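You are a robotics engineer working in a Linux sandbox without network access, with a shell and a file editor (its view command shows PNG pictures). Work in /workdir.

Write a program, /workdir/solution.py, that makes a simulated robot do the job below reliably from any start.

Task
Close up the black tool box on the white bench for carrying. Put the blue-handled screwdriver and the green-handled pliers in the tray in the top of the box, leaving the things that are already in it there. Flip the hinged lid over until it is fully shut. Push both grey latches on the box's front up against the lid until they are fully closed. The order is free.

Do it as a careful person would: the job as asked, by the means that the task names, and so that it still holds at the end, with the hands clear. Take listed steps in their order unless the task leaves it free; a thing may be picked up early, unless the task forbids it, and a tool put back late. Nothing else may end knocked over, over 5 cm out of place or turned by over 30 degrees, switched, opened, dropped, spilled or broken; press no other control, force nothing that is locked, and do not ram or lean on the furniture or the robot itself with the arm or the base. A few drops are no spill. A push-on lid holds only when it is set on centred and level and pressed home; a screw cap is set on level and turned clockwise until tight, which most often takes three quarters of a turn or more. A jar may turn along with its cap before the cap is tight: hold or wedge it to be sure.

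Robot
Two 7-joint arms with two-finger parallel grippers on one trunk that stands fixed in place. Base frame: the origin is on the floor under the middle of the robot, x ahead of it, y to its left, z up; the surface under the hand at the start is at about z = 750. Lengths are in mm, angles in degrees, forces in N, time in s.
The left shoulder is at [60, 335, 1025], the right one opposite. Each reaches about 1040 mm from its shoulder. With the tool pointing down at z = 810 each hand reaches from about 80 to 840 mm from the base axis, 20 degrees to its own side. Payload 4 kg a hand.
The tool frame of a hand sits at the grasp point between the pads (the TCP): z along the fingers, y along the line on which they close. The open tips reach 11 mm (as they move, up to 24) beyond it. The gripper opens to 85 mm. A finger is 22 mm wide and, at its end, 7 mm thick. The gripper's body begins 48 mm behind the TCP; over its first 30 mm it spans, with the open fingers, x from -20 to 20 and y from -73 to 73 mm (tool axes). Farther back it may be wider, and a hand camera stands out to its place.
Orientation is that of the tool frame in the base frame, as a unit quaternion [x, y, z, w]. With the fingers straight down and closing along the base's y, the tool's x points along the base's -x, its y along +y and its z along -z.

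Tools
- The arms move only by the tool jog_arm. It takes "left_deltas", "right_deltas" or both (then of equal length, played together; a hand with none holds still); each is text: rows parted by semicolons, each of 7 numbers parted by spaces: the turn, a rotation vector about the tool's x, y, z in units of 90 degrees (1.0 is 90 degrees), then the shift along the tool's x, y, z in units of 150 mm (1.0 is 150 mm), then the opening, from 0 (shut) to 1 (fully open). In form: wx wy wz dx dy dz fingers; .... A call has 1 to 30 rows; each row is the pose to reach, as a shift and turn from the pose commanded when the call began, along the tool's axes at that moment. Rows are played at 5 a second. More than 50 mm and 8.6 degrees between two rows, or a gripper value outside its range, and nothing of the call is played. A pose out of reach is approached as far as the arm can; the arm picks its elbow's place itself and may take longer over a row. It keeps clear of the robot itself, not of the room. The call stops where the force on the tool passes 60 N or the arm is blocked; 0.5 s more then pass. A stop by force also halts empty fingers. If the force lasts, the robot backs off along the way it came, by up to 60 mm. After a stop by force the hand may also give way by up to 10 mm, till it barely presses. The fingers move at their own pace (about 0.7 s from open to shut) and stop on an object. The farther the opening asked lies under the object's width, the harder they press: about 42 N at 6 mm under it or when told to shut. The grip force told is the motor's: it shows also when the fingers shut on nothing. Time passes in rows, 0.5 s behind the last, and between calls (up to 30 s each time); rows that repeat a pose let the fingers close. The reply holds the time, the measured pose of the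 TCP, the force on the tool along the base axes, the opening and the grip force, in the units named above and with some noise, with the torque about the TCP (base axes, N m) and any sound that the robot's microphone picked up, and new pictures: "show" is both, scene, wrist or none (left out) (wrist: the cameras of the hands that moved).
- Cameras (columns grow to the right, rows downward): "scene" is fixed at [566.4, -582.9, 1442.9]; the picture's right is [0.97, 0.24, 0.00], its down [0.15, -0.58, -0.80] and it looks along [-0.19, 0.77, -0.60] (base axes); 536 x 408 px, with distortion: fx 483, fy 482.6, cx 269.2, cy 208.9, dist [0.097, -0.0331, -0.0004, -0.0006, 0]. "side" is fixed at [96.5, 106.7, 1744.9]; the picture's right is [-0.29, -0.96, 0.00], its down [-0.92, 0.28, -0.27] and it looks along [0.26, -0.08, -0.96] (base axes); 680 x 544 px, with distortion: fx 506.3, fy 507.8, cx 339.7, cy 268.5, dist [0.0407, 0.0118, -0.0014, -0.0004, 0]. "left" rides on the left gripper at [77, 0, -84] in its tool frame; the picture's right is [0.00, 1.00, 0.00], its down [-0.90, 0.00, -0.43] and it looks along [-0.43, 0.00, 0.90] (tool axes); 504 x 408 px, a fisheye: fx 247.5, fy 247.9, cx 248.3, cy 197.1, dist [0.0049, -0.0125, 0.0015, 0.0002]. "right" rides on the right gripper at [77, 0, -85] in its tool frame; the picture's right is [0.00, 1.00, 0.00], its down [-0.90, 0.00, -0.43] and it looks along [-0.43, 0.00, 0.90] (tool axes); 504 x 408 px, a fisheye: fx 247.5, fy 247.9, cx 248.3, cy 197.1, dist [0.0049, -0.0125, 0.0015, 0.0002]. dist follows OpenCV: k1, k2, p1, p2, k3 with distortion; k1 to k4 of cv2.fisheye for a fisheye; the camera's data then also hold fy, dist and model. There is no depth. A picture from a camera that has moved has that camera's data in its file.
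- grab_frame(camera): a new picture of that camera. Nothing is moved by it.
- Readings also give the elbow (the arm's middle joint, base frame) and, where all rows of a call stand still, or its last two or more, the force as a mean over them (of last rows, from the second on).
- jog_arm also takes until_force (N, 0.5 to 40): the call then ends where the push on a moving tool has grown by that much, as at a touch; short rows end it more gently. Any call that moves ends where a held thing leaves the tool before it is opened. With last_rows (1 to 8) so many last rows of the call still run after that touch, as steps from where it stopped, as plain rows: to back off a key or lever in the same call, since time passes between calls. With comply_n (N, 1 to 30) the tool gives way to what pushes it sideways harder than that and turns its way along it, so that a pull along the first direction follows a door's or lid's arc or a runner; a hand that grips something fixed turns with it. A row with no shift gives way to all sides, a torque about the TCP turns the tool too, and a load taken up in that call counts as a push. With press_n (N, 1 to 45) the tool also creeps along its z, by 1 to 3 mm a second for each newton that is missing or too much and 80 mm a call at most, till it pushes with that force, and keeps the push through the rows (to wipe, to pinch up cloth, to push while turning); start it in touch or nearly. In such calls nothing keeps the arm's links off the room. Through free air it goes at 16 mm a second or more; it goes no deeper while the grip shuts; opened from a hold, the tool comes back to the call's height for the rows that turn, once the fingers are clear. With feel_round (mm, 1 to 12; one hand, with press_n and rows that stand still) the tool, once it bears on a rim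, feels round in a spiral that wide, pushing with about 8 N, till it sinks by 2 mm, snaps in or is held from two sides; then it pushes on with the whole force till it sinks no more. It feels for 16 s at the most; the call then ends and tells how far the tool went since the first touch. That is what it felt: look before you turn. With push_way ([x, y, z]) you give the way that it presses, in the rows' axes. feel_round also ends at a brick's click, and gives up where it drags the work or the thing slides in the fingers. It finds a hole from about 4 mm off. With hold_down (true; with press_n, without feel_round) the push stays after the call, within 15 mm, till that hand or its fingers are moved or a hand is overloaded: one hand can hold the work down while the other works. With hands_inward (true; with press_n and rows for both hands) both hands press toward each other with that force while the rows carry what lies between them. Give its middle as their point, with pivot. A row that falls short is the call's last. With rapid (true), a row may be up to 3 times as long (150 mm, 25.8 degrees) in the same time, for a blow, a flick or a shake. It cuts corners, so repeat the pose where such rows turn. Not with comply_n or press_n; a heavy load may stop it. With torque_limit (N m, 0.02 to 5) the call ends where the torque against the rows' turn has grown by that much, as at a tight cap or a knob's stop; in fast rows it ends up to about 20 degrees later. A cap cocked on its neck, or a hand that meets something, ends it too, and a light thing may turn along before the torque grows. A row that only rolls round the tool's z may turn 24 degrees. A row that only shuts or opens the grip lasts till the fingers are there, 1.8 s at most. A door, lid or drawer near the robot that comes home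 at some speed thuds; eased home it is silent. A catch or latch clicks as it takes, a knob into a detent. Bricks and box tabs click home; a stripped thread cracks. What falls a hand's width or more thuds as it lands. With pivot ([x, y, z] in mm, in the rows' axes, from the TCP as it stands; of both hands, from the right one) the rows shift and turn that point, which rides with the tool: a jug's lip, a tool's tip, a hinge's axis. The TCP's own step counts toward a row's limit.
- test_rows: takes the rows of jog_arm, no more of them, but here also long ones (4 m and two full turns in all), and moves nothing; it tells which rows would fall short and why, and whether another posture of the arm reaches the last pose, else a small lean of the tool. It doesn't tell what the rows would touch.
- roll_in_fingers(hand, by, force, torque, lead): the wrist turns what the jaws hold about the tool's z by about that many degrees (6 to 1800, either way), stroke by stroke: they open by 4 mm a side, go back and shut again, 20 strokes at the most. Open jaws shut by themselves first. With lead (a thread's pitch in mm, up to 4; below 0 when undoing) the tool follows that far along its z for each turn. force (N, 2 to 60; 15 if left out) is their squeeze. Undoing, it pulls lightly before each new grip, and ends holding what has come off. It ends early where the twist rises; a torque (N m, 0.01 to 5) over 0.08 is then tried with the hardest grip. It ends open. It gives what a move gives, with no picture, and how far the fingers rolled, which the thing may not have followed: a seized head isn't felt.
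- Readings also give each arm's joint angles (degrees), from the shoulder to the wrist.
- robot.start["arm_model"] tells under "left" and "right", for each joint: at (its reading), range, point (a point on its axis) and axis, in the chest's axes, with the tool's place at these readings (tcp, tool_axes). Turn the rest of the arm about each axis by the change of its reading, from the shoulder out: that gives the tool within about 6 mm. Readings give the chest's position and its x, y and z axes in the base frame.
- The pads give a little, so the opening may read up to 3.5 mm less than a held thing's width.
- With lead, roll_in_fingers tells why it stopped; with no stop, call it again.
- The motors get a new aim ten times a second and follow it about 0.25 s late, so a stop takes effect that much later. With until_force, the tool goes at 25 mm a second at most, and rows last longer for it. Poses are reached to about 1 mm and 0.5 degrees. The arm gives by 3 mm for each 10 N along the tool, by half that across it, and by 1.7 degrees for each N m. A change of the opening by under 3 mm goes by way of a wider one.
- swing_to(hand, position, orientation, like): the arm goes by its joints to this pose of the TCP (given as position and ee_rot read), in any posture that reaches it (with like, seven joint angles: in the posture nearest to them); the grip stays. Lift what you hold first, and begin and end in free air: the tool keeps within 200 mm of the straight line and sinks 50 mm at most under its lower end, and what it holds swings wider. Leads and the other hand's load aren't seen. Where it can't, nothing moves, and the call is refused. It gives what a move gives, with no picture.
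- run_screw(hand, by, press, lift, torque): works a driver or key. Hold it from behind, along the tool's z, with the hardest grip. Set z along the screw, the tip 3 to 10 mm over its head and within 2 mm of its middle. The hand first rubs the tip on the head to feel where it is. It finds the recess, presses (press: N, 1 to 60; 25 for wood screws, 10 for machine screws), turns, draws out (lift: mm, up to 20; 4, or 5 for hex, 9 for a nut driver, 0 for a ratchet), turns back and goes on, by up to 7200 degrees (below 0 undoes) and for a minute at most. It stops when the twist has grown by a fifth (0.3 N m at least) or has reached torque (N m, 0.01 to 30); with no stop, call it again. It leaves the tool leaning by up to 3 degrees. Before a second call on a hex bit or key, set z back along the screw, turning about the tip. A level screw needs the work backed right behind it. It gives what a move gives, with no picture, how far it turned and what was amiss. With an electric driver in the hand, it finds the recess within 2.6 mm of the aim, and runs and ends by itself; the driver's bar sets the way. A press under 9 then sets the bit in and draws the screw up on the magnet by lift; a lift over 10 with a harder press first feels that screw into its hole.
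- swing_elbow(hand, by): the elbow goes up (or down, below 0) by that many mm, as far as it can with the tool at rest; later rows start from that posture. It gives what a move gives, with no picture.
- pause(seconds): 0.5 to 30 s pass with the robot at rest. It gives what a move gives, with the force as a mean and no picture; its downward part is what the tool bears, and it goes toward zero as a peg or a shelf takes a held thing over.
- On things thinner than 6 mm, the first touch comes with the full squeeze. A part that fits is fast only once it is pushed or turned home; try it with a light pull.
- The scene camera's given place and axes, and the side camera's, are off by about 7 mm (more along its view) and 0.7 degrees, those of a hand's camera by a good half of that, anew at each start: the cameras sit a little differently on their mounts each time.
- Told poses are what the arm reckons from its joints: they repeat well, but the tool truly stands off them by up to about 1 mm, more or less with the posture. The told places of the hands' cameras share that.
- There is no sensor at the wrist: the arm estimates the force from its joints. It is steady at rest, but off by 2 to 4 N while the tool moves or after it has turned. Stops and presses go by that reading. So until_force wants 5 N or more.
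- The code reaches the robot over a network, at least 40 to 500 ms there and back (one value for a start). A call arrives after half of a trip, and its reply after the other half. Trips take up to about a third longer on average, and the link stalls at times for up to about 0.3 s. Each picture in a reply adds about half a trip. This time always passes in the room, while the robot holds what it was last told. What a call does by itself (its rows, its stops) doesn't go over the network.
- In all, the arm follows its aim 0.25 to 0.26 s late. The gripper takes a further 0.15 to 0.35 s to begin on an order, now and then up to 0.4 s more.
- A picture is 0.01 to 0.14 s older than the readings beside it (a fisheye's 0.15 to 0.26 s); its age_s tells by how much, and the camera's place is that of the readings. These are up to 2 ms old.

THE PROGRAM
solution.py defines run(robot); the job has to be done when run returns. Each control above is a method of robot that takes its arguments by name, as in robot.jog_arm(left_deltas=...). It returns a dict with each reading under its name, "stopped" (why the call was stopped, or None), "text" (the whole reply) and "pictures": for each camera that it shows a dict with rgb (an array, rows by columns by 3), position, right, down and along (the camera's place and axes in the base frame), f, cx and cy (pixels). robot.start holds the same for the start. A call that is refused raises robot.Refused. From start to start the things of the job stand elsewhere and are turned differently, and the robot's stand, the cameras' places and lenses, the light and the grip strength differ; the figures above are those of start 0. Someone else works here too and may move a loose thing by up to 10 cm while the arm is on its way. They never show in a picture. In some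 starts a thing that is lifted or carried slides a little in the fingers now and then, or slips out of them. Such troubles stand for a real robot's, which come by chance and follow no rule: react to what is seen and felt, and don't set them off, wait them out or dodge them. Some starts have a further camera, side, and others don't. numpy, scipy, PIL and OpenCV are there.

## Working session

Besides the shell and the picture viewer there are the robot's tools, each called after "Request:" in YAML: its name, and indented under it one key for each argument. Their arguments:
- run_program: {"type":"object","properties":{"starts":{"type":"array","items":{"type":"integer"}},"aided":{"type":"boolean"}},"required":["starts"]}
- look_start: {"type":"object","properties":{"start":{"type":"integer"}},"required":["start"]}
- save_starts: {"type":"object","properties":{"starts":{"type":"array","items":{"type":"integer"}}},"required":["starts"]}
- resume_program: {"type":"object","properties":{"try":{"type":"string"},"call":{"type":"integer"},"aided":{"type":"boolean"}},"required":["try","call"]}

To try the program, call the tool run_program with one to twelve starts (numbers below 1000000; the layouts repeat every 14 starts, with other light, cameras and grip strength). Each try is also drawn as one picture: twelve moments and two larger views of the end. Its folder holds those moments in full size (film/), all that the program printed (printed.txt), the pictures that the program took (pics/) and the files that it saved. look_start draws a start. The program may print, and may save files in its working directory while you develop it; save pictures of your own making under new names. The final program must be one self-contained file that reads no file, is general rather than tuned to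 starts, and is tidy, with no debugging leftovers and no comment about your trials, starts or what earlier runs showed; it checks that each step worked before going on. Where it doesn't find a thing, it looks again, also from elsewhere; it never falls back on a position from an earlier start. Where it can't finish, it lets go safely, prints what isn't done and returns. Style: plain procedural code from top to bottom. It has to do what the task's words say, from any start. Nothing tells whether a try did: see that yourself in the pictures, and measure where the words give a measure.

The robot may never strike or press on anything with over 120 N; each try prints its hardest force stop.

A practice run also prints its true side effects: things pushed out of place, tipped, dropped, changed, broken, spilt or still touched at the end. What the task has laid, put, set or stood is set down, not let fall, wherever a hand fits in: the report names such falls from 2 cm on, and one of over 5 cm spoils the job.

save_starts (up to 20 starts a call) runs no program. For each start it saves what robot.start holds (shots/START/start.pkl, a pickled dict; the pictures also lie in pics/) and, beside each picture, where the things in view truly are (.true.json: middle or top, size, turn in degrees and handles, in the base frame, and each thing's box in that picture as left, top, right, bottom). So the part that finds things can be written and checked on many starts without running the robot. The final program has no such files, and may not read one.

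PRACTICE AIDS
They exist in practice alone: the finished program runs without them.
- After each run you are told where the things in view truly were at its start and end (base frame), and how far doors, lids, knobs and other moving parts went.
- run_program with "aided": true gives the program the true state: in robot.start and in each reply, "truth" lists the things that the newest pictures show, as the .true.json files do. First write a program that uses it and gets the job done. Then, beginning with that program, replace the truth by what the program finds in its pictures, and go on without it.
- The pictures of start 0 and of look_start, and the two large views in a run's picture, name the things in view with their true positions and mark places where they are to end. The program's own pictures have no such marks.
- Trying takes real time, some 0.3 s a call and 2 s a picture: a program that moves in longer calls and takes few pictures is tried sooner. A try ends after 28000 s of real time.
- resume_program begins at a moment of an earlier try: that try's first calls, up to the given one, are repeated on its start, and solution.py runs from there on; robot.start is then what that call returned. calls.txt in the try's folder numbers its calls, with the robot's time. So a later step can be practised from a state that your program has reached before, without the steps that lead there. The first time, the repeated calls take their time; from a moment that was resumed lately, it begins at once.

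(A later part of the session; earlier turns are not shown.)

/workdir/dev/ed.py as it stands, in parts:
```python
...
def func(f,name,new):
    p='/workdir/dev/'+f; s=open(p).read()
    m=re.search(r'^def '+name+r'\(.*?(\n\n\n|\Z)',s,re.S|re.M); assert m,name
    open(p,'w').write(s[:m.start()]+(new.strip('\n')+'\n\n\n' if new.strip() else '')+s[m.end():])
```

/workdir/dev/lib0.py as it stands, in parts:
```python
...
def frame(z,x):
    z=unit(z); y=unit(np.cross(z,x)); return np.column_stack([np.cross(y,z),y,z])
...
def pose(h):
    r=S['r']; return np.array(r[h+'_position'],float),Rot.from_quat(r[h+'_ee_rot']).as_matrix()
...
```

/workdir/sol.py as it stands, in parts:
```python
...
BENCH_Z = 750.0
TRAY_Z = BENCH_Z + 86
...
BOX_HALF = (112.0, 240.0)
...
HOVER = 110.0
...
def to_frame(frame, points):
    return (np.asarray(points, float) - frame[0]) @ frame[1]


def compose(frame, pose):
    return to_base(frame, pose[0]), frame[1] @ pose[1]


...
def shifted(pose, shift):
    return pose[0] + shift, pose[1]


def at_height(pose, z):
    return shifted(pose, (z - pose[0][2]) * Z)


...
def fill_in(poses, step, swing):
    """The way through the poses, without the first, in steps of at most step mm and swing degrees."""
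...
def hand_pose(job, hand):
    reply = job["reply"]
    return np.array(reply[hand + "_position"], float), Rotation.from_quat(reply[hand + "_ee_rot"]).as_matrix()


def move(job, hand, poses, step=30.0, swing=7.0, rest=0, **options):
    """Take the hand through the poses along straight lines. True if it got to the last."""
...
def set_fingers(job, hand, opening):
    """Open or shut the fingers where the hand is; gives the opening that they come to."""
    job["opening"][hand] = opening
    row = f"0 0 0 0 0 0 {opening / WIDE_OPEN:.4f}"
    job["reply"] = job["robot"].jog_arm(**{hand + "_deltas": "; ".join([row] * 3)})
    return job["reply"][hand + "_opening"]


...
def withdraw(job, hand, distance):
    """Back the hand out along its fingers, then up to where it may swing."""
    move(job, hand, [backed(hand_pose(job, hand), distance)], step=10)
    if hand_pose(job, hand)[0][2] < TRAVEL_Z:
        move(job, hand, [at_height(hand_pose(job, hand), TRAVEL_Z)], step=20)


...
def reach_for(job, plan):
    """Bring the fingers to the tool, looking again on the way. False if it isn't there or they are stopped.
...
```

```bash
cd /workdir/dev && python3 - <<'E'
from ed import *
func('f_steps.py','holds','''
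def holds(job, hand):
    return job["reply"][hand + "_opening"] > 1.5
''')
func('f_steps.py','lead','''
def lead(job, plan, way, **options):
    """Take the held tool along a part of its way. True if it got there in the fingers."""
    hand = plan["hand"]
    poses = [compose(job["box"], compose(step, plan["grip"])) for step in way[:1] + fill_in(way, 15, 5)]
    return holds(job, hand) and move(job, hand, poses, **options) and holds(job, hand)
''')
func('f_steps.py','lower','')
func('f_steps.py','carry','''
def lower(job, plan):
    """Lower the held tool until it, or the fingers, come to rest. True if that is on the bench or the tray's floor."""
    hand = plan["hand"]
    here = hand_pose(job, hand)
    over_box = (np.abs(to_frame(job["box"], here[0])[:2]) < BOX_HALF).all()
    height = (TRAY_Z if over_box else BENCH_Z) + plan["grip"][0][2]
    if move(job, hand, [at_height(here, min(height + 25, here[0][2]))], step=5, until_force=12):
        move(job, hand, [at_height(here, height)], step=2, until_force=12)
    return holds(job, hand) and hand_pose(job, hand)[0][2] < height + 18


def carry(job, plan):
    """Take the tool along the planned way, or back if it meets something. True if it was set down, not dropped."""
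    hand, way, set_down = plan["hand"], plan["way"], False
    if reach_for(job, plan):
        if max(plan["width"] - 9, 1.5) < set_fingers(job, hand, 0) < plan["width"] + 7:
            lifted = shifted(hand_pose(job, hand), way[1][0] - way[0][0])
            risen = move(job, hand, [lifted], step=4) and lead(job, plan, way[1:-2])
            if risen and not lead(job, plan, way[-3:-1], until_force=8):
                lead(job, plan, way[-3:-2], step=15)
            set_down = holds(job, hand) and lower(job, plan)
        set_fingers(job, hand, min(job["reply"][hand + "_opening"] + 15, plan["opening"]))
    withdraw(job, hand, 20 if set_down else HOVER)
    return set_down
''')
func('b_geom.py','relative','')
open('g_dev.py','w').write('''

def relative(frame, pose):
    return to_frame(frame, pose[0]), frame[1].T @ pose[1]
''')
s=open('f_steps.py').read().rstrip('\n')+'\n'; open('f_steps.py','w').write(s)
E
cd ..; cat > mk.sh <<'E'
#!/bin/bash
cd /workdir/dev
if [ "$1" = final ]; then cat a_head.py b_geom.py c_arm.py d_see.py e_plan.py f_steps.py | grep -v '#DEBUG' > ../solution.py
else cat a_head.py b_geom.py c_arm.py d_see.py e_plan.py f_steps.py g_dev.py $1 debug.py > ../solution.py; fi
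cat a_head.py b_geom.py c_arm.py d_see.py e_plan.py f_steps.py g_dev.py > ../sol.py
E
./mk.sh final; grep -n 'holds(' solution.py; python3 -c "import solution"; grep -h 'carry<stow\|lower<carry' runs/019*/log.txt | grep -o ' o[0-9.]*' | sort | uniq -c | tr '\n' ' '; echo; grep -c 'flip_lid.*thud' runs/019*/log.txt | cut -d: -f2 | tr '\n' ' '; grep -h ' o[0-2]\.[0-9]' runs/019*/log.txt | grep -o ' o[0-9.]*' | sort | uniq -c | tr '\n' ' '
```

```text
841:def holds(job, hand):
849:    return holds(job, hand) and move(job, hand, poses, **options) and holds(job, hand)
860:    return holds(job, hand) and hand_pose(job, hand)[0][2] < height + 18
872:            set_down = holds(job, hand) and lower(job, plan)
      4  o24.7      28  o24.8      10  o24.9       8  o25.0       2  o25.5       4  o25.6       4  o25.8       4  o25.9       7  o26.0       8  o26.1       4  o26.2       6  o26.4       5  o26.5       3  o26.8       3  o27.2       1  o27.3       1  o28.1       1  o38.6       2  o38.7       4  o38.8       2  o38.9       2  o39.3       1  o39.4       4  o39.6       1  o39.7       3  o40.0       3  o40.3       2  o40.4       1  o40.5       1  o40.6       4  o57.2       1  o71.2 
1 1 1 1 1 1 1 1 1 1 1 1      26  o     303  o0.0 
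```

Request:
run_program:
  starts: [212,213,214,215,216,217,218,219,220,221,222,223]

```text
start 212: the program ran to its end; ended at 378 s after 121 calls; force stops 0; side effects: none; picture: runs/020_start212/film.png
truly, at the start (base frame, mm): blue screwdriver middle [315.0, 269.0, 762.0], turned 97.0 degrees; tool box tray top [540.0, 33.0, 836.0], turned 90.0 degrees; green pliers middle [305.0, -46.0, 756.0], turned 169.0 degrees; tool box lid middle [728.0, 33.0, 975.0], turned to 119.0 degrees (shut 0.0, open 119.0); left tool box latch middle [388.0, -117.0, 860.0], turned to 75.4 degrees (shut 0.0, open 165.0); right tool box latch middle [388.0, 183.0, 860.0], turned to 75.4 degrees (shut 0.0, open 165.0); marking crayon middle [482.0, 82.0, 843.0], turned 96.0 degrees; tool tray middle [540.0, 33.0, 847.0], turned 90.0 degrees; open tool box middle [538.0, 33.0, 815.0], turned 90.0 degrees
truly, at the end (base frame, mm): blue screwdriver middle [596.0, -13.0, 848.0], turned 90.0 degrees; tool box tray top [540.0, 33.0, 836.0], turned 90.0 degrees; green pliers middle [543.0, -81.0, 842.0], turned 90.0 degrees; tool box lid middle [538.0, 33.0, 902.0], turned to -0.0 degrees (shut 0.0, open 119.0); left tool box latch middle [422.0, -117.0, 885.0], turned to -0.0 degrees (shut 0.0, open 165.0); right tool box latch middle [421.0, 183.0, 885.0], turned to 0.1 degrees (shut 0.0, open 165.0); kitchen scale middle [380.0, 460.0, 759.0], turned 90.0 degrees; kitchen scale tare button middle [466.0, 515.0, 769.0], slid to -0.0 (shut 0.0, open 2.0); pale coir ply middle [365.0, -379.0, 752.0], its own corners [[196.0, -315.0, 752.0], [199.0, -414.0, 752.0], [532.0, -476.0, 752.0], [537.0, -293.0, 752.0]], 100% lying open; long coir sheet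 middle [375.0, -379.0, 751.0], its own corners [[176.0, -314.0, 751.0], [178.0, -414.0, 751.0], [572.0, -476.0, 751.0], [579.0, -296.0, 751.0]], 100% lying open; measuring jug middle [635.0, 390.0, 822.0], turned -30.0 degrees; wooden stirring stick middle [460.0, 335.0, 753.0], turned 2.0 degrees
truly, parts that move: tool box lid turns from 0 (shut) to 119 (open) degrees: 119 at the start, -0 to 119 on the way, -0 at the end; left tool box latch turns from 0 (shut) to 165 (open) degrees: 75.4 at the start, -0 to 76 on the way, -0 at the end; right tool box latch turns from 0 (shut) to 165 (open) degrees: 75.4 at the start, 0.1 to 76.1 on the way, 0.1 at the end; water spray trigger turns from 0 (shut) to 20 (open) degrees: -0 at the start, -0 to -0 on the way, -0 at the end; kitchen scale tare button slides from 0 (shut) to 2 (open) mm: -0 at the start, -0 to -0 on the way, -0 at the end
Done: both tools are in the tray, the lid is shut and both latches are closed.

start 213: the program ran to its end; ended at 269 s after 98 calls; force stops 0; side effects: none; picture: runs/020_start213/film.png
truly, at the start (base frame, mm): blue screwdriver middle [391.0, 164.0, 762.0], turned -114.0 degrees; tool box tray top [581.0, -20.0, 836.0], turned 90.0 degrees; green pliers middle [337.0, -140.0, 756.0], turned 23.0 degrees; tool box lid middle [769.0, -20.0, 975.0], turned to 119.0 degrees (shut 0.0, open 119.0); left tool box latch middle [429.0, -170.0, 860.0], turned to 75.4 degrees (shut 0.0, open 165.0); right tool box latch middle [429.0, 130.0, 860.0], turned to 75.4 degrees (shut 0.0, open 165.0); marking crayon middle [523.0, 29.0, 843.0], turned 96.0 degrees; tool tray middle [581.0, -20.0, 847.0], turned 90.0 degrees; steel bracket middle [647.0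, 100.0, 844.0], turned 90.0 degrees
truly, at the end (base frame, mm): blue screwdriver middle [537.0, -134.0, 848.0], turned -90.0 degrees; tool box tray top [581.0, -20.0, 836.0], turned 90.0 degrees; green pliers middle [590.0, -23.0, 842.0], turned 91.0 degrees; tool box lid middle [579.0, -20.0, 902.0], turned to -0.0 degrees (shut 0.0, open 119.0); left tool box latch middle [463.0, -170.0, 885.0], turned to -0.0 degrees (shut 0.0, open 165.0); right tool box latch middle [462.0, 130.0, 885.0], turned to -0.0 degrees (shut 0.0, open 165.0); water spray trigger middle [629.0, 520.0, 930.0], turned to -0.0 degrees (shut 0.0, open 20.0); kitchen scale middle [380.0, 460.0, 759.0], turned 90.0 degrees; kitchen scale tare button middle [466.0, 515.0, 769.0], slid to -0.0 (shut 0.0, open 2.0); pale coir ply middle [365.0, -379.0, 752.0], its own corners [[196.0, -315.0, 752.0], [199.0, -414.0, 752.0], [532.0, -476.0, 752.0], [537.0, -293.0, 752.0]], 100% lying open; long coir sheet middle [375.0, -379.0, 751.0], its own corners [[176.0, -314.0, 751.0], [178.0, -414.0, 751.0], [572.0, -476.0, 751.0], [579.0, -296.0, 751.0]], 100% lying open; measuring jug middle [635.0, 390.0, 822.0], turned -30.0 degrees; wooden stirring stick middle [460.0, 335.0, 753.0], turned 2.0 degrees
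truly, parts that move: tool box lid turns from 0 (shut) to 119 (open) degrees: 119 at the start, -0 to 119 on the way, -0 at the end; left tool box latch turns from 0 (shut) to 165 (open) degrees: 75.4 at the start, -0 to 75.9 on the way, -0 at the end; right tool box latch turns from 0 (shut) to 165 (open) degrees: 75.4 at the start, -0 to 76.1 on the way, -0 at the end; water spray trigger turns from 0 (shut) to 20 (open) degrees: -0 at the start, -0 to -0 on the way, -0 at the end; kitchen scale tare button slides from 0 (shut) to 2 (open) mm: -0 at the start, -0 to -0 on the way, -0 at the end
Done: both tools are in the tray, the lid is shut and both latches are closed.

start 214: the program ran to its end; ended at 332 s after 124 calls; force stops 0; side effects: none; picture: runs/020_start214/film.png
truly, at the start (base frame, mm): blue screwdriver middle [358.0, 157.0, 762.0], turned 88.0 degrees; tool box tray top [505.0, -20.0, 836.0], turned 90.0 degrees; green pliers middle [279.0, -2.0, 756.0], turned -88.0 degrees; tool box lid middle [693.0, -20.0, 975.0], turned to 119.0 degrees (shut 0.0, open 119.0); left tool box latch middle [353.0, -170.0, 860.0], turned to 75.4 degrees (shut 0.0, open 165.0); right tool box latch middle [353.0, 130.0, 860.0], turned to 75.4 degrees (shut 0.0, open 165.0); marking crayon middle [447.0, 29.0, 843.0], turned 96.0 degrees; tool tray middle [505.0, -20.0, 847.0], turned 90.0 degrees; steel bracket middle [571.0, 100.0, 844.0], turned 90.0 degrees; open tool box middle [503.0, -20.0, 815.0], turned 90.0 degrees; pale coir ply middle [365.0, -379.0, 752.0], its own corners [[196.0, -315.0, 752.0], [199.0, -414.0, 752.0], [532.0, -476.0, 752.0], [537.0, -293.0, 752.0]], 100% lying open; long coir sheet middle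 [375.0, -379.0, 751.0], its own corners [[176.0, -314.0, 751.0], [178.0, -414.0, 751.0], [572.0, -476.0, 751.0], [579.0, -296.0, 751.0]], 100% lying open
truly, at the end (base frame, mm): blue screwdriver middle [502.0, 91.0, 848.0], turned 90.0 degrees; tool box tray top [505.0, -20.0, 836.0], turned 90.0 degrees; green pliers middle [513.0, -132.0, 842.0], turned -90.0 degrees; tool box lid middle [502.0, -20.0, 902.0], turned to -0.0 degrees (shut 0.0, open 119.0); left tool box latch middle [387.0, -170.0, 885.0], turned to 0.0 degrees (shut 0.0, open 165.0); right tool box latch middle [386.0, 130.0, 885.0], turned to 0.1 degrees (shut 0.0, open 165.0); kitchen scale middle [380.0, 460.0, 759.0], turned 90.0 degrees; pale coir ply middle [365.0, -379.0, 752.0], its own corners [[196.0, -315.0, 752.0], [199.0, -414.0, 752.0], [532.0, -476.0, 752.0], [537.0, -293.0, 752.0]], 100% lying open; long coir sheet middle [375.0, -379.0, 751.0], its own corners [[176.0, -314.0, 751.0], [178.0, -414.0, 751.0], [572.0, -476.0, 751.0], [579.0, -296.0, 751.0]], 100% lying open; measuring jug middle [635.0, 390.0, 822.0], turned -30.0 degrees; wooden stirring stick middle [460.0, 335.0, 753.0], turned 2.0 degrees
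truly, parts that move: tool box lid turns from 0 (shut) to 119 (open) degrees: 119 at the start, -0 to 119 on the way, -0 at the end; left tool box latch turns from 0 (shut) to 165 (open) degrees: 75.4 at the start, 0 to 75.9 on the way, 0 at the end; right tool box latch turns from 0 (shut) to 165 (open) degrees: 75.4 at the start, 0.1 to 76 on the way, 0.1 at the end; water spray trigger turns from 0 (shut) to 20 (open) degrees: -0 at the start, -0 to -0 on the way, -0 at the end; kitchen scale tare button slides from 0 (shut) to 2 (open) mm: -0 at the start, -0 to -0 on the way, -0 at the end
Done: both tools are in the tray, the lid is shut and both latches are closed.

start 215: the program ran to its end; ended at 268 s after 96 calls; force stops 0; side effects: none; picture: runs/020_start215/film.png
truly, at the start (base frame, mm): blue screwdriver middle [345.0, 139.0, 762.0], turned -128.0 degrees; tool box tray top [581.0, -20.0, 836.0], turned 90.0 degrees; green pliers middle [363.0, -127.0, 756.0], turned 122.0 degrees; tool box lid middle [769.0, -20.0, 975.0], turned to 119.0 degrees (shut 0.0, open 119.0); left tool box latch middle [429.0, -170.0, 860.0], turned to 75.4 degrees (shut 0.0, open 165.0); right tool box latch middle [429.0, 130.0, 860.0], turned to 75.4 degrees (shut 0.0, open 165.0); marking crayon middle [523.0, 29.0, 843.0], turned 96.0 degrees; tool tray middle [581.0, -20.0, 847.0], turned 90.0 degrees; open tool box middle [579.0, -20.0, 815.0], turned 90.0 degrees; steel bracket middle [647.0, 100.0, 844.0], turned 90.0 degrees; long coir sheet middle [375.0, -379.0, 751.0], its own corners [[176.0, -314.0, 751.0], [178.0, -414.0, 751.0], [572.0, -476.0, 751.0], [579.0, -296.0, 751.0]], 100% lying open; pale coir ply middle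 [365.0, -379.0, 752.0], its own corners [[196.0, -315.0, 752.0], [199.0, -414.0, 752.0], [532.0, -476.0, 752.0], [537.0, -293.0, 752.0]], 100% lying open; tiny coir wisp middle [216.0, -298.0, 754.0]
truly, at the end (base frame, mm): blue screwdriver middle [627.0, -78.0, 848.0], turned -90.0 degrees; tool box tray top [581.0, -20.0, 836.0], turned 90.0 degrees; green pliers middle [577.0, -135.0, 842.0], turned 89.0 degrees; tool box lid middle [579.0, -20.0, 902.0], turned to -0.0 degrees (shut 0.0, open 119.0); left tool box latch middle [463.0, -170.0, 885.0], turned to 0.0 degrees (shut 0.0, open 165.0); right tool box latch middle [462.0, 130.0, 885.0], turned to -0.0 degrees (shut 0.0, open 165.0); water spray trigger middle [629.0, 520.0, 930.0], turned to -0.0 degrees (shut 0.0, open 20.0); kitchen scale middle [380.0, 460.0, 759.0], turned 90.0 degrees; kitchen scale tare button middle [466.0, 515.0, 769.0], slid to -0.0 (shut 0.0, open 2.0); pale coir ply middle [365.0, -379.0, 752.0], its own corners [[196.0, -315.0, 752.0], [199.0, -414.0, 752.0], [532.0, -476.0, 752.0], [537.0, -293.0, 752.0]], 100% lying open; long coir sheet middle [375.0, -379.0, 751.0], its own corners [[176.0, -314.0, 751.0], [178.0, -414.0, 751.0], [572.0, -476.0, 751.0], [579.0, -296.0, 751.0]], 100% lying open; measuring jug middle [635.0, 390.0, 822.0], turned -30.0 degrees; wooden stirring stick middle [460.0, 335.0, 753.0], turned 2.0 degrees
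truly, parts that move: tool box lid turns from 0 (shut) to 119 (open) degrees: 119 at the start, -0 to 119 on the way, -0 at the end; left tool box latch turns from 0 (shut) to 165 (open) degrees: 75.4 at the start, 0 to 76 on the way, 0 at the end; right tool box latch turns from 0 (shut) to 165 (open) degrees: 75.4 at the start, -0 to 76.2 on the way, -0 at the end; water spray trigger turns from 0 (shut) to 20 (open) degrees: -0 at the start, -0 to -0 on the way, -0 at the end; kitchen scale tare button slides from 0 (shut) to 2 (open) mm: -0 at the start, -0 to -0 on the way, -0 at the end
Done: both tools are in the tray, the lid is shut and both latches are closed.

start 216: the program ran to its end; ended at 331 s after 119 calls; force stops 0; side effects: none; picture: runs/020_start216/film.png
truly, at the start (base frame, mm): blue screwdriver middle [369.0, 169.0, 762.0], turned 99.0 degrees; tool box tray top [587.0, -20.0, 836.0], turned 90.0 degrees; green pliers middle [301.0, -7.0, 756.0], turned -144.0 degrees; tool box lid middle [775.0, -20.0, 975.0], turned to 119.0 degrees (shut 0.0, open 119.0); left tool box latch middle [435.0, -170.0, 860.0], turned to 75.4 degrees (shut 0.0, open 165.0); right tool box latch middle [435.0, 130.0, 860.0], turned to 75.4 degrees (shut 0.0, open 165.0); marking crayon middle [529.0, 29.0, 843.0], turned 96.0 degrees; steel bracket middle [653.0, 100.0, 844.0], turned 90.0 degrees; tool tray middle [587.0, -20.0, 847.0], turned 90.0 degrees; wooden stirring stick middle [460.0, 335.0, 753.0], turned 2.0 degrees; measuring jug middle [635.0, 390.0, 822.0], turned -30.0 degrees; open tool box middle [585.0, -20.0, 815.0], turned 90.0 degrees; water spray trigger middle [629.0, 520.0, 930.0], turned to -0.0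 degrees (shut 0.0, open 20.0); kitchen scale middle [380.0, 460.0, 759.0], turned 90.0 degrees
truly, at the end (base frame, mm): blue screwdriver middle [586.0, 88.0, 848.0], turned 90.0 degrees; tool box tray top [587.0, -20.0, 836.0], turned 90.0 degrees; green pliers middle [585.0, -134.0, 842.0], turned 90.0 degrees; tool box lid middle [585.0, -20.0, 902.0], turned to -0.0 degrees (shut 0.0, open 119.0); left tool box latch middle [469.0, -170.0, 885.0], turned to 0.0 degrees (shut 0.0, open 165.0); right tool box latch middle [468.0, 130.0, 885.0], turned to 0.1 degrees (shut 0.0, open 165.0); water spray trigger middle [629.0, 520.0, 930.0], turned to -0.0 degrees (shut 0.0, open 20.0); kitchen scale middle [380.0, 460.0, 759.0], turned 90.0 degrees; kitchen scale tare button middle [466.0, 515.0, 769.0], slid to -0.0 (shut 0.0, open 2.0); pale coir ply middle [365.0, -379.0, 752.0], its own corners [[196.0, -315.0, 752.0], [199.0, -414.0, 752.0], [532.0, -476.0, 752.0], [537.0, -293.0, 752.0]], 100% lying open; long coir sheet middle [375.0, -379.0, 751.0], its own corners [[176.0, -314.0, 751.0], [178.0, -414.0, 751.0], [572.0, -476.0, 751.0], [579.0, -296.0, 751.0]], 100% lying open; measuring jug middle [635.0, 390.0, 822.0], turned -30.0 degrees; wooden stirring stick middle [460.0, 335.0, 753.0], turned 2.0 degrees
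truly, parts that move: tool box lid turns from 0 (shut) to 119 (open) degrees: 119 at the start, -0 to 119 on the way, -0 at the end; left tool box latch turns from 0 (shut) to 165 (open) degrees: 75.4 at the start, 0 to 75.9 on the way, 0 at the end; right tool box latch turns from 0 (shut) to 165 (open) degrees: 75.4 at the start, 0.1 to 76 on the way, 0.1 at the end; water spray trigger turns from 0 (shut) to 20 (open) degrees: -0 at the start, -0 to -0 on the way, -0 at the end; kitchen scale tare button slides from 0 (shut) to 2 (open) mm: -0 at the start, -0 to -0 on the way, -0 at the end
Done: both tools are in the tray, the lid is shut and both latches are closed.

start 217: the program ran to its end; ended at 312 s after 108 calls; force stops 0; side effects: none; picture: runs/020_start217/film.png
truly, at the start (base frame, mm): blue screwdriver middle [314.0, 110.0, 762.0], turned 8.0 degrees; tool box tray top [570.0, 30.0, 836.0], turned 90.0 degrees; green pliers middle [323.0, -30.0, 756.0], turned 180.0 degrees; tool box lid middle [758.0, 30.0, 975.0], turned to 119.0 degrees (shut 0.0, open 119.0); left tool box latch middle [418.0, -120.0, 860.0], turned to 75.4 degrees (shut 0.0, open 165.0); right tool box latch middle [418.0, 180.0, 860.0], turned to 75.4 degrees (shut 0.0, open 165.0); marking crayon middle [512.0, 79.0, 843.0], turned 96.0 degrees; steel bracket middle [636.0, 150.0, 844.0], turned 90.0 degrees; tool tray middle [570.0, 30.0, 847.0], turned 90.0 degrees; wooden stirring stick middle [460.0, 385.0, 753.0], turned 2.0 degrees; open tool box middle [568.0, 30.0, 815.0], turned 90.0 degrees; measuring jug middle [635.0, 440.0, 822.0], turned -30.0 degrees; water spray trigger middle [629.0, 570.0, 930.0], turned to -0.0 degrees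 (shut 0.0, open 20.0)
truly, at the end (base frame, mm): blue screwdriver middle [619.0, -32.0, 848.0], turned -91.0 degrees; tool box tray top [570.0, 30.0, 836.0], turned 90.0 degrees; green pliers middle [567.0, -81.0, 842.0], turned 90.0 degrees; tool box lid middle [568.0, 30.0, 902.0], turned to -0.0 degrees (shut 0.0, open 119.0); left tool box latch middle [452.0, -120.0, 885.0], turned to 0.0 degrees (shut 0.0, open 165.0); right tool box latch middle [451.0, 180.0, 885.0], turned to 0.1 degrees (shut 0.0, open 165.0); water spray trigger middle [629.0, 570.0, 930.0], turned to -0.0 degrees (shut 0.0, open 20.0); kitchen scale middle [380.0, 510.0, 759.0], turned 90.0 degrees; wooden stirring stick middle [460.0, 385.0, 753.0], turned 2.0 degrees; measuring jug middle [635.0, 440.0, 822.0], turned -30.0 degrees; pale coir ply middle [365.0, -329.0, 752.0], its own corners [[196.0, -265.0, 752.0], [199.0, -364.0, 752.0], [532.0, -426.0, 752.0], [537.0, -243.0, 752.0]], 100% lying open; long coir sheet middle [375.0, -329.0, 751.0], its own corners [[176.0, -264.0, 751.0], [178.0, -364.0, 751.0], [572.0, -426.0, 751.0], [579.0, -246.0, 751.0]], 100% lying open; kitchen scale tare button middle [466.0, 565.0, 769.0], slid to -0.0 (shut 0.0, open 2.0)
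truly, parts that move: tool box lid turns from 0 (shut) to 119 (open) degrees: 119 at the start, -0 to 119 on the way, -0 at the end; left tool box latch turns from 0 (shut) to 165 (open) degrees: 75.4 at the start, 0 to 75.9 on the way, 0 at the end; right tool box latch turns from 0 (shut) to 165 (open) degrees: 75.4 at the start, 0.1 to 76 on the way, 0.1 at the end; water spray trigger turns from 0 (shut) to 20 (open) degrees: -0 at the start, -0 to -0 on the way, -0 at the end; kitchen scale tare button slides from 0 (shut) to 2 (open) mm: -0 at the start, -0 to -0 on the way, -0 at the end
Done: both tools are in the tray, the lid is shut and both latches are closed.

start 218: the program ran to its end; ended at 314 s after 101 calls; force stops 0; side effects: none; picture: runs/020_start218/film.png
truly, at the start (base frame, mm): blue screwdriver middle [372.0, 161.0, 762.0], turned 93.0 degrees; tool box tray top [588.0, -20.0, 836.0], turned 90.0 degrees; green pliers middle [338.0, -123.0, 756.0], turned -98.0 degrees; tool box lid middle [776.0, -20.0, 975.0], turned to 119.0 degrees (shut 0.0, open 119.0); left tool box latch middle [436.0, -170.0, 860.0], turned to 75.4 degrees (shut 0.0, open 165.0); right tool box latch middle [436.0, 130.0, 860.0], turned to 75.4 degrees (shut 0.0, open 165.0); marking crayon middle [530.0, 29.0, 843.0], turned 96.0 degrees; tool tray middle [588.0, -20.0, 847.0], turned 90.0 degrees; open tool box middle [586.0, -20.0, 815.0], turned 90.0 degrees; steel bracket middle [654.0, 100.0, 844.0], turned 90.0 degrees; long coir sheet middle [375.0, -379.0, 751.0], its own corners [[176.0, -314.0, 751.0], [178.0, -414.0, 751.0], [572.0, -476.0, 751.0], [579.0, -296.0, 751.0]], 100% lying open; pale coir ply middle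 [365.0, -379.0, 752.0], its own corners [[196.0, -315.0, 752.0], [199.0, -414.0, 752.0], [532.0, -476.0, 752.0], [537.0, -293.0, 752.0]], 100% lying open; tiny coir wisp middle [216.0, -298.0, 754.0]
truly, at the end (base frame, mm): blue screwdriver middle [585.0, -137.0, 848.0], turned -90.0 degrees; tool box tray top [588.0, -20.0, 836.0], turned 90.0 degrees; green pliers middle [580.0, 92.0, 842.0], turned -90.0 degrees; tool box lid middle [586.0, -20.0, 902.0], turned to -0.0 degrees (shut 0.0, open 119.0); left tool box latch middle [470.0, -170.0, 885.0], turned to -0.0 degrees (shut 0.0, open 165.0); right tool box latch middle [469.0, 130.0, 885.0], turned to 0.1 degrees (shut 0.0, open 165.0); kitchen scale middle [380.0, 460.0, 759.0], turned 90.0 degrees; kitchen scale tare button middle [466.0, 515.0, 769.0], slid to -0.0 (shut 0.0, open 2.0); pale coir ply middle [365.0, -379.0, 752.0], its own corners [[196.0, -315.0, 752.0], [199.0, -414.0, 752.0], [532.0, -476.0, 752.0], [537.0, -293.0, 752.0]], 100% lying open; long coir sheet middle [375.0, -379.0, 751.0], its own corners [[176.0, -314.0, 751.0], [178.0, -414.0, 751.0], [572.0, -476.0, 751.0], [579.0, -296.0, 751.0]], 100% lying open; measuring jug middle [635.0, 390.0, 822.0], turned -30.0 degrees; wooden stirring stick middle [460.0, 335.0, 753.0], turned 2.0 degrees
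truly, parts that move: tool box lid turns from 0 (shut) to 119 (open) degrees: 119 at the start, -0 to 119 on the way, -0 at the end; left tool box latch turns from 0 (shut) to 165 (open) degrees: 75.4 at the start, -0 to 75.9 on the way, -0 at the end; right tool box latch turns from 0 (shut) to 165 (open) degrees: 75.4 at the start, 0.1 to 76 on the way, 0.1 at the end; water spray trigger turns from 0 (shut) to 20 (open) degrees: -0 at the start, -0 to -0 on the way, -0 at the end; kitchen scale tare button slides from 0 (shut) to 2 (open) mm: -0 at the start, -0 to -0 on the way, -0 at the end
Done: both tools are in the tray, the lid is shut and both latches are closed.

start 219: the program ran to its end; ended at 264 s after 96 calls; force stops 0; side effects: none; picture: runs/020_start219/film.png
truly, at the start (base frame, mm): blue screwdriver middle [320.0, 67.0, 762.0], turned -4.0 degrees; tool box tray top [540.0, 23.0, 836.0], turned 90.0 degrees; green pliers middle [306.0, -94.0, 756.0], turned 133.0 degrees; tool box lid middle [728.0, 23.0, 975.0], turned to 119.0 degrees (shut 0.0, open 119.0); left tool box latch middle [388.0, -127.0, 860.0], turned to 75.4 degrees (shut 0.0, open 165.0); right tool box latch middle [388.0, 173.0, 860.0], turned to 75.4 degrees (shut 0.0, open 165.0); marking crayon middle [482.0, 72.0, 843.0], turned 96.0 degrees; steel bracket middle [606.0, 143.0, 844.0], turned 90.0 degrees; tool tray middle [540.0, 23.0, 847.0], turned 90.0 degrees; open tool box middle [538.0, 23.0, 815.0], turned 90.0 degrees; wooden stirring stick middle [460.0, 335.0, 753.0], turned 2.0 degrees; measuring jug middle [635.0, 390.0, 822.0], turned -30.0 degrees; long coir sheet middle [375.0, -379.0, 751.0], its own corners [[176.0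, -314.0, 751.0], [178.0, -414.0, 751.0], [572.0, -476.0, 751.0], [579.0, -296.0, 751.0]], 100% lying open; pale coir ply middle [365.0, -379.0, 752.0], its own corners [[196.0, -315.0, 752.0], [199.0, -414.0, 752.0], [532.0, -476.0, 752.0], [537.0, -293.0, 752.0]], 100% lying open; water spray trigger middle [629.0, 520.0, 930.0], turned to -0.0 degrees (shut 0.0, open 20.0); tiny coir wisp middle [216.0, -298.0, 754.0]
truly, at the end (base frame, mm): blue screwdriver middle [580.0, -19.0, 848.0], turned -90.0 degrees; tool box tray top [540.0, 23.0, 836.0], turned 90.0 degrees; green pliers middle [538.0, -88.0, 842.0], turned 90.0 degrees; tool box lid middle [538.0, 23.0, 902.0], turned to -0.0 degrees (shut 0.0, open 119.0); left tool box latch middle [422.0, -127.0, 885.0], turned to 0.0 degrees (shut 0.0, open 165.0); right tool box latch middle [421.0, 173.0, 885.0], turned to 0.1 degrees (shut 0.0, open 165.0); water spray trigger middle [629.0, 520.0, 930.0], turned to -0.0 degrees (shut 0.0, open 20.0); kitchen scale middle [380.0, 460.0, 759.0], turned 90.0 degrees; kitchen scale tare button middle [466.0, 515.0, 769.0], slid to -0.0 (shut 0.0, open 2.0); pale coir ply middle [365.0, -379.0, 752.0], its own corners [[196.0, -315.0, 752.0], [199.0, -414.0, 752.0], [532.0, -476.0, 752.0], [537.0, -293.0, 752.0]], 100% lying open; long coir sheet middle [375.0, -379.0, 751.0], its own corners [[176.0, -314.0, 751.0], [178.0, -414.0, 751.0], [572.0, -476.0, 751.0], [579.0, -296.0, 751.0]], 100% lying open; measuring jug middle [635.0, 390.0, 822.0], turned -30.0 degrees; wooden stirring stick middle [460.0, 335.0, 753.0], turned 2.0 degrees
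truly, parts that move: tool box lid turns from 0 (shut) to 119 (open) degrees: 119 at the start, -0 to 119 on the way, -0 at the end; left tool box latch turns from 0 (shut) to 165 (open) degrees: 75.4 at the start, 0 to 75.9 on the way, 0 at the end; right tool box latch turns from 0 (shut) to 165 (open) degrees: 75.4 at the start, 0.1 to 76.1 on the way, 0.1 at the end; water spray trigger turns from 0 (shut) to 20 (open) degrees: -0 at the start, -0 to -0 on the way, -0 at the end; kitchen scale tare button slides from 0 (shut) to 2 (open) mm: -0 at the start, -0 to -0 on the way, -0 at the end
Done: both tools are in the tray, the lid is shut and both latches are closed.

start 220: the program ran to its end; ended at 273 s after 100 calls; force stops 0; side effects: none; picture: runs/020_start220/film.png
truly, at the start (base frame, mm): blue screwdriver middle [362.0, 20.0, 762.0], turned 103.0 degrees; tool box tray top [602.0, -20.0, 836.0], turned 90.0 degrees; green pliers middle [384.0, -144.0, 756.0], turned -172.0 degrees; tool box lid middle [790.0, -20.0, 975.0], turned to 119.0 degrees (shut 0.0, open 119.0); left tool box latch middle [450.0, -170.0, 860.0], turned to 75.4 degrees (shut 0.0, open 165.0); right tool box latch middle [450.0, 130.0, 860.0], turned to 75.4 degrees (shut 0.0, open 165.0); marking crayon middle [544.0, 29.0, 843.0], turned 96.0 degrees; steel bracket middle [668.0, 100.0, 844.0], turned 90.0 degrees; tool tray middle [602.0, -20.0, 847.0], turned 90.0 degrees; wooden stirring stick middle [460.0, 335.0, 753.0], turned 2.0 degrees; measuring jug middle [635.0, 390.0, 822.0], turned -30.0 degrees; open tool box middle [600.0, -20.0, 815.0], turned 90.0 degrees; water spray trigger middle [629.0, 520.0, 930.0], turned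 to -0.0 degrees (shut 0.0, open 20.0)
truly, at the end (base frame, mm): blue screwdriver middle [599.0, 91.0, 848.0], turned 89.0 degrees; tool box tray top [602.0, -20.0, 836.0], turned 90.0 degrees; green pliers middle [597.0, -128.0, 842.0], turned 90.0 degrees; tool box lid middle [600.0, -20.0, 902.0], turned to -0.0 degrees (shut 0.0, open 119.0); left tool box latch middle [484.0, -170.0, 885.0], turned to 0.0 degrees (shut 0.0, open 165.0); right tool box latch middle [483.0, 130.0, 885.0], turned to 0.1 degrees (shut 0.0, open 165.0); water spray trigger middle [629.0, 520.0, 930.0], turned to -0.0 degrees (shut 0.0, open 20.0); kitchen scale middle [380.0, 460.0, 759.0], turned 90.0 degrees; kitchen scale tare button middle [466.0, 515.0, 769.0], slid to -0.0 (shut 0.0, open 2.0); pale coir ply middle [365.0, -379.0, 752.0], its own corners [[196.0, -315.0, 752.0], [199.0, -414.0, 752.0], [532.0, -476.0, 752.0], [537.0, -293.0, 752.0]], 100% lying open; long coir sheet middle [375.0, -379.0, 751.0], its own corners [[176.0, -314.0, 751.0], [178.0, -414.0, 751.0], [572.0, -476.0, 751.0], [579.0, -296.0, 751.0]], 100% lying open; measuring jug middle [635.0, 390.0, 822.0], turned -30.0 degrees; wooden stirring stick middle [460.0, 335.0, 753.0], turned 2.0 degrees
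truly, parts that move: tool box lid turns from 0 (shut) to 119 (open) degrees: 119 at the start, -0 to 119 on the way, -0 at the end; left tool box latch turns from 0 (shut) to 165 (open) degrees: 75.4 at the start, 0 to 76.1 on the way, 0 at the end; right tool box latch turns from 0 (shut) to 165 (open) degrees: 75.4 at the start, 0.1 to 76.2 on the way, 0.1 at the end; water spray trigger turns from 0 (shut) to 20 (open) degrees: -0 at the start, -0 to -0 on the way, -0 at the end; kitchen scale tare button slides from 0 (shut) to 2 (open) mm: -0 at the start, -0 to -0 on the way, -0 at the end
Done: both tools are in the tray, the lid is shut and both latches are closed.

start 221: the program ran to its end; ended at 278 s after 100 calls; force stops 0; side effects: none; picture: runs/020_start221/film.png
truly, at the start (base frame, mm): blue screwdriver middle [304.0, 113.0, 762.0], turned 165.0 degrees; tool box tray top [540.0, 69.0, 836.0], turned 90.0 degrees; green pliers middle [331.0, -45.0, 756.0], turned -89.0 degrees; tool box lid middle [728.0, 69.0, 975.0], turned to 119.0 degrees (shut 0.0, open 119.0); left tool box latch middle [388.0, -81.0, 860.0], turned to 75.4 degrees (shut 0.0, open 165.0); right tool box latch middle [388.0, 219.0, 860.0], turned to 75.4 degrees (shut 0.0, open 165.0); marking crayon middle [482.0, 118.0, 843.0], turned 96.0 degrees; steel bracket middle [606.0, 189.0, 844.0], turned 90.0 degrees; tool tray middle [540.0, 69.0, 847.0], turned 90.0 degrees; open tool box middle [538.0, 69.0, 815.0], turned 90.0 degrees; wooden stirring stick middle [460.0, 385.0, 753.0], turned 2.0 degrees
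truly, at the end (base frame, mm): blue screwdriver middle [537.0, 180.0, 848.0], turned 90.0 degrees; tool box tray top [540.0, 69.0, 836.0], turned 90.0 degrees; green pliers middle [548.0, -45.0, 842.0], turned -90.0 degrees; tool box lid middle [538.0, 69.0, 902.0], turned to -0.0 degrees (shut 0.0, open 119.0); left tool box latch middle [422.0, -81.0, 885.0], turned to 0.0 degrees (shut 0.0, open 165.0); right tool box latch middle [421.0, 219.0, 885.0], turned to 0.1 degrees (shut 0.0, open 165.0); water spray trigger middle [629.0, 570.0, 930.0], turned to -0.0 degrees (shut 0.0, open 20.0); kitchen scale middle [380.0, 510.0, 759.0], turned 90.0 degrees; wooden stirring stick middle [460.0, 385.0, 753.0], turned 2.0 degrees; measuring jug middle [635.0, 440.0, 822.0], turned -30.0 degrees; pale coir ply middle [365.0, -329.0, 752.0], its own corners [[196.0, -265.0, 752.0], [199.0, -364.0, 752.0], [532.0, -426.0, 752.0], [537.0, -243.0, 752.0]], 100% lying open; long coir sheet middle [375.0, -329.0, 751.0], its own corners [[176.0, -264.0, 751.0], [178.0, -364.0, 751.0], [572.0, -426.0, 751.0], [579.0, -246.0, 751.0]], 100% lying open; kitchen scale tare button middle [466.0, 565.0, 769.0], slid to -0.0 (shut 0.0, open 2.0)
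truly, parts that move: tool box lid turns from 0 (shut) to 119 (open) degrees: 119 at the start, -0 to 119 on the way, -0 at the end; left tool box latch turns from 0 (shut) to 165 (open) degrees: 75.4 at the start, 0 to 76 on the way, 0 at the end; right tool box latch turns from 0 (shut) to 165 (open) degrees: 75.4 at the start, 0.1 to 76.1 on the way, 0.1 at the end; water spray trigger turns from 0 (shut) to 20 (open) degrees: -0 at the start, -0 to -0 on the way, -0 at the end; kitchen scale tare button slides from 0 (shut) to 2 (open) mm: -0 at the start, -0 to -0 on the way, -0 at the end
Done: both tools are in the tray, the lid is shut and both latches are closed.

start 222: the program ran to its end; ended at 284 s after 100 calls; force stops 0; side effects: none; picture: runs/020_start222/film.png
truly, at the start (base frame, mm): blue screwdriver middle [350.0, 246.0, 762.0], turned -138.0 degrees; tool box tray top [601.0, 30.0, 836.0], turned 90.0 degrees; green pliers middle [355.0, -94.0, 756.0], turned -177.0 degrees; tool box lid middle [789.0, 30.0, 975.0], turned to 119.0 degrees (shut 0.0, open 119.0); left tool box latch middle [449.0, -120.0, 860.0], turned to 75.4 degrees (shut 0.0, open 165.0); right tool box latch middle [449.0, 180.0, 860.0], turned to 75.4 degrees (shut 0.0, open 165.0); marking crayon middle [543.0, 79.0, 843.0], turned 96.0 degrees; tool tray middle [601.0, 30.0, 847.0], turned 90.0 degrees; steel bracket middle [667.0, 150.0, 844.0], turned 90.0 degrees; wooden stirring stick middle [460.0, 385.0, 753.0], turned 2.0 degrees
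truly, at the end (base frame, mm): blue screwdriver middle [625.0, 48.0, 848.0], turned 90.0 degrees; tool box tray top [601.0, 30.0, 836.0], turned 90.0 degrees; green pliers middle [587.0, 141.0, 842.0], turned -91.0 degrees; tool box lid middle [599.0, 30.0, 902.0], turned to -0.0 degrees (shut 0.0, open 119.0); left tool box latch middle [483.0, -120.0, 885.0], turned to 0.0 degrees (shut 0.0, open 165.0); right tool box latch middle [483.0, 180.0, 885.0], turned to -0.0 degrees (shut 0.0, open 165.0); water spray trigger middle [629.0, 570.0, 930.0], turned to -0.0 degrees (shut 0.0, open 20.0); kitchen scale middle [380.0, 510.0, 759.0], turned 90.0 degrees; wooden stirring stick middle [460.0, 385.0, 753.0], turned 2.0 degrees; measuring jug middle [635.0, 440.0, 822.0], turned -30.0 degrees; pale coir ply middle [365.0, -329.0, 752.0], its own corners [[196.0, -265.0, 752.0], [199.0, -364.0, 752.0], [532.0, -426.0, 752.0], [537.0, -243.0, 752.0]], 100% lying open; long coir sheet middle [375.0, -329.0, 751.0], its own corners [[176.0, -264.0, 751.0], [178.0, -364.0, 751.0], [572.0, -426.0, 751.0], [579.0, -246.0, 751.0]], 100% lying open; kitchen scale tare button middle [466.0, 565.0, 769.0], slid to -0.0 (shut 0.0, open 2.0)
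truly, parts that move: tool box lid turns from 0 (shut) to 119 (open) degrees: 119 at the start, -0 to 119 on the way, -0 at the end; left tool box latch turns from 0 (shut) to 165 (open) degrees: 75.4 at the start, 0 to 75.9 on the way, 0 at the end; right tool box latch turns from 0 (shut) to 165 (open) degrees: 75.4 at the start, -0 to 76 on the way, -0 at the end; water spray trigger turns from 0 (shut) to 20 (open) degrees: -0 at the start, -0 to -0 on the way, -0 at the end; kitchen scale tare button slides from 0 (shut) to 2 (open) mm: -0 at the start, -0 to -0 on the way, -0 at the end
Done: both tools are in the tray, the lid is shut and both latches are closed.

start 223: the program ran to its end; ended at 277 s after 101 calls; force stops 0; side effects: none; picture: runs/020_start223/film.png
truly, at the start (base frame, mm): blue screwdriver middle [330.0, 168.0, 762.0], turned -3.0 degrees; tool box tray top [540.0, 25.0, 836.0], turned 90.0 degrees; green pliers middle [304.0, -43.0, 756.0], turned -157.0 degrees; tool box lid middle [728.0, 25.0, 975.0], turned to 119.0 degrees (shut 0.0, open 119.0); left tool box latch middle [388.0, -125.0, 860.0], turned to 75.4 degrees (shut 0.0, open 165.0); right tool box latch middle [388.0, 175.0, 860.0], turned to 75.4 degrees (shut 0.0, open 165.0); marking crayon middle [482.0, 74.0, 843.0], turned 96.0 degrees; tool tray middle [540.0, 25.0, 847.0], turned 90.0 degrees; steel bracket middle [606.0, 145.0, 844.0], turned 90.0 degrees; open tool box middle [538.0, 25.0, 815.0], turned 90.0 degrees; wooden stirring stick middle [460.0, 335.0, 753.0], turned 2.0 degrees; water spray trigger middle [629.0, 520.0, 930.0], turned to -0.0 degrees (shut 0.0, open 20.0)
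truly, at the end (base frame, mm): blue screwdriver middle [539.0, 134.0, 848.0], turned 90.0 degrees; tool box tray top [540.0, 25.0, 836.0], turned 90.0 degrees; green pliers middle [536.0, -90.0, 842.0], turned 90.0 degrees; tool box lid middle [538.0, 25.0, 902.0], turned to -0.0 degrees (shut 0.0, open 119.0); left tool box latch middle [422.0, -125.0, 885.0], turned to 0.0 degrees (shut 0.0, open 165.0); right tool box latch middle [421.0, 175.0, 885.0], turned to 0.1 degrees (shut 0.0, open 165.0); water spray trigger middle [629.0, 520.0, 930.0], turned to -0.0 degrees (shut 0.0, open 20.0); kitchen scale middle [380.0, 460.0, 759.0], turned 90.0 degrees; kitchen scale tare button middle [466.0, 515.0, 769.0], slid to -0.0 (shut 0.0, open 2.0); pale coir ply middle [365.0, -379.0, 752.0], its own corners [[196.0, -315.0, 752.0], [199.0, -414.0, 752.0], [532.0, -476.0, 752.0], [537.0, -293.0, 752.0]], 100% lying open; long coir sheet middle [375.0, -379.0, 751.0], its own corners [[176.0, -314.0, 751.0], [178.0, -414.0, 751.0], [572.0, -476.0, 751.0], [579.0, -296.0, 751.0]], 100% lying open; measuring jug middle [635.0, 390.0, 822.0], turned -30.0 degrees; wooden stirring stick middle [460.0, 335.0, 753.0], turned 2.0 degrees
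truly, parts that move: tool box lid turns from 0 (shut) to 119 (open) degrees: 119 at the start, -0 to 119 on the way, -0 at the end; left tool box latch turns from 0 (shut) to 165 (open) degrees: 75.4 at the start, 0 to 75.9 on the way, 0 at the end; right tool box latch turns from 0 (shut) to 165 (open) degrees: 75.4 at the start, 0.1 to 76 on the way, 0.1 at the end; water spray trigger turns from 0 (shut) to 20 (open) degrees: -0 at the start, -0 to -0 on the way, -0 at the end; kitchen scale tare button slides from 0 (shut) to 2 (open) mm: -0 at the start, -0 to -0 on the way, -0 at the end
Done: both tools are in the tray, the lid is shut and both latches are closed.
```

```bash
cd /workdir && cmp solution.py runs/020_start223/solution.py && echo same; head -c 900 runs/020_start212/calls.txt; echo; for d in runs/020*; do echo "== $d"; grep -n -i 'left the tool\|thud\|blocked\|refus' $d/calls.txt | cut -c1-160; done
```

```text
same
1 3.9 s swing_to
2 6.2 s swing_to
3 7.5 s pause
4 7.6 s grab_frame
5 10.7 s swing_to
6 11.9 s pause
7 12.1 s grab_frame
8 15.0 s swing_to
9 16.2 s pause
10 16.4 s grab_frame
11 28.9 s swing_to
12 39.5 s swing_to
13 42.0 s jog_arm
14 43.2 s pause
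15 43.4 s grab_frame
16 45.5 s jog_arm
17 46.7 s pause
18 46.9 s grab_frame
19 51.2 s jog_arm
20 53.1 s jog_arm
21 54.6 s jog_arm
22 61.3 s jog_arm
23 69.8 s jog_arm
24 72.2 s jog_arm
25 74.9 s jog_arm
26 78.2 s jog_arm
27 80.1 s jog_arm
28 81.2 s jog_arm
29 83.3 s jog_arm
30 88.9 s swing_to
31 92.3 s swing_to
32 93.5 s pause
33 93.7 s grab_frame
34 97.0 s swing_to
35 98.2 s pause
36 98.4 s grab_frame
37 101.3 s swing_to
38 102.5 s pause
39 102.7 s grab_frame
40 122.9 s swing_to
41 125.5 s jog_arm
42 126.7 s pause
43 126.9 s grab_frame
44 128.8 s jog_arm
45 130.0 s pause
46 130.2 s grab_frame
47 134.4 s jog_arm
48 136.3 s jog_arm
49 137.8 s jog_a
== runs/020_start212
== runs/020_start213
== runs/020_start214
== runs/020_start215
== runs/020_start216
== runs/020_start217
== runs/020_start218
== runs/020_start219
== runs/020_start220
== runs/020_start221
== runs/020_start222
== runs/020_start223
```

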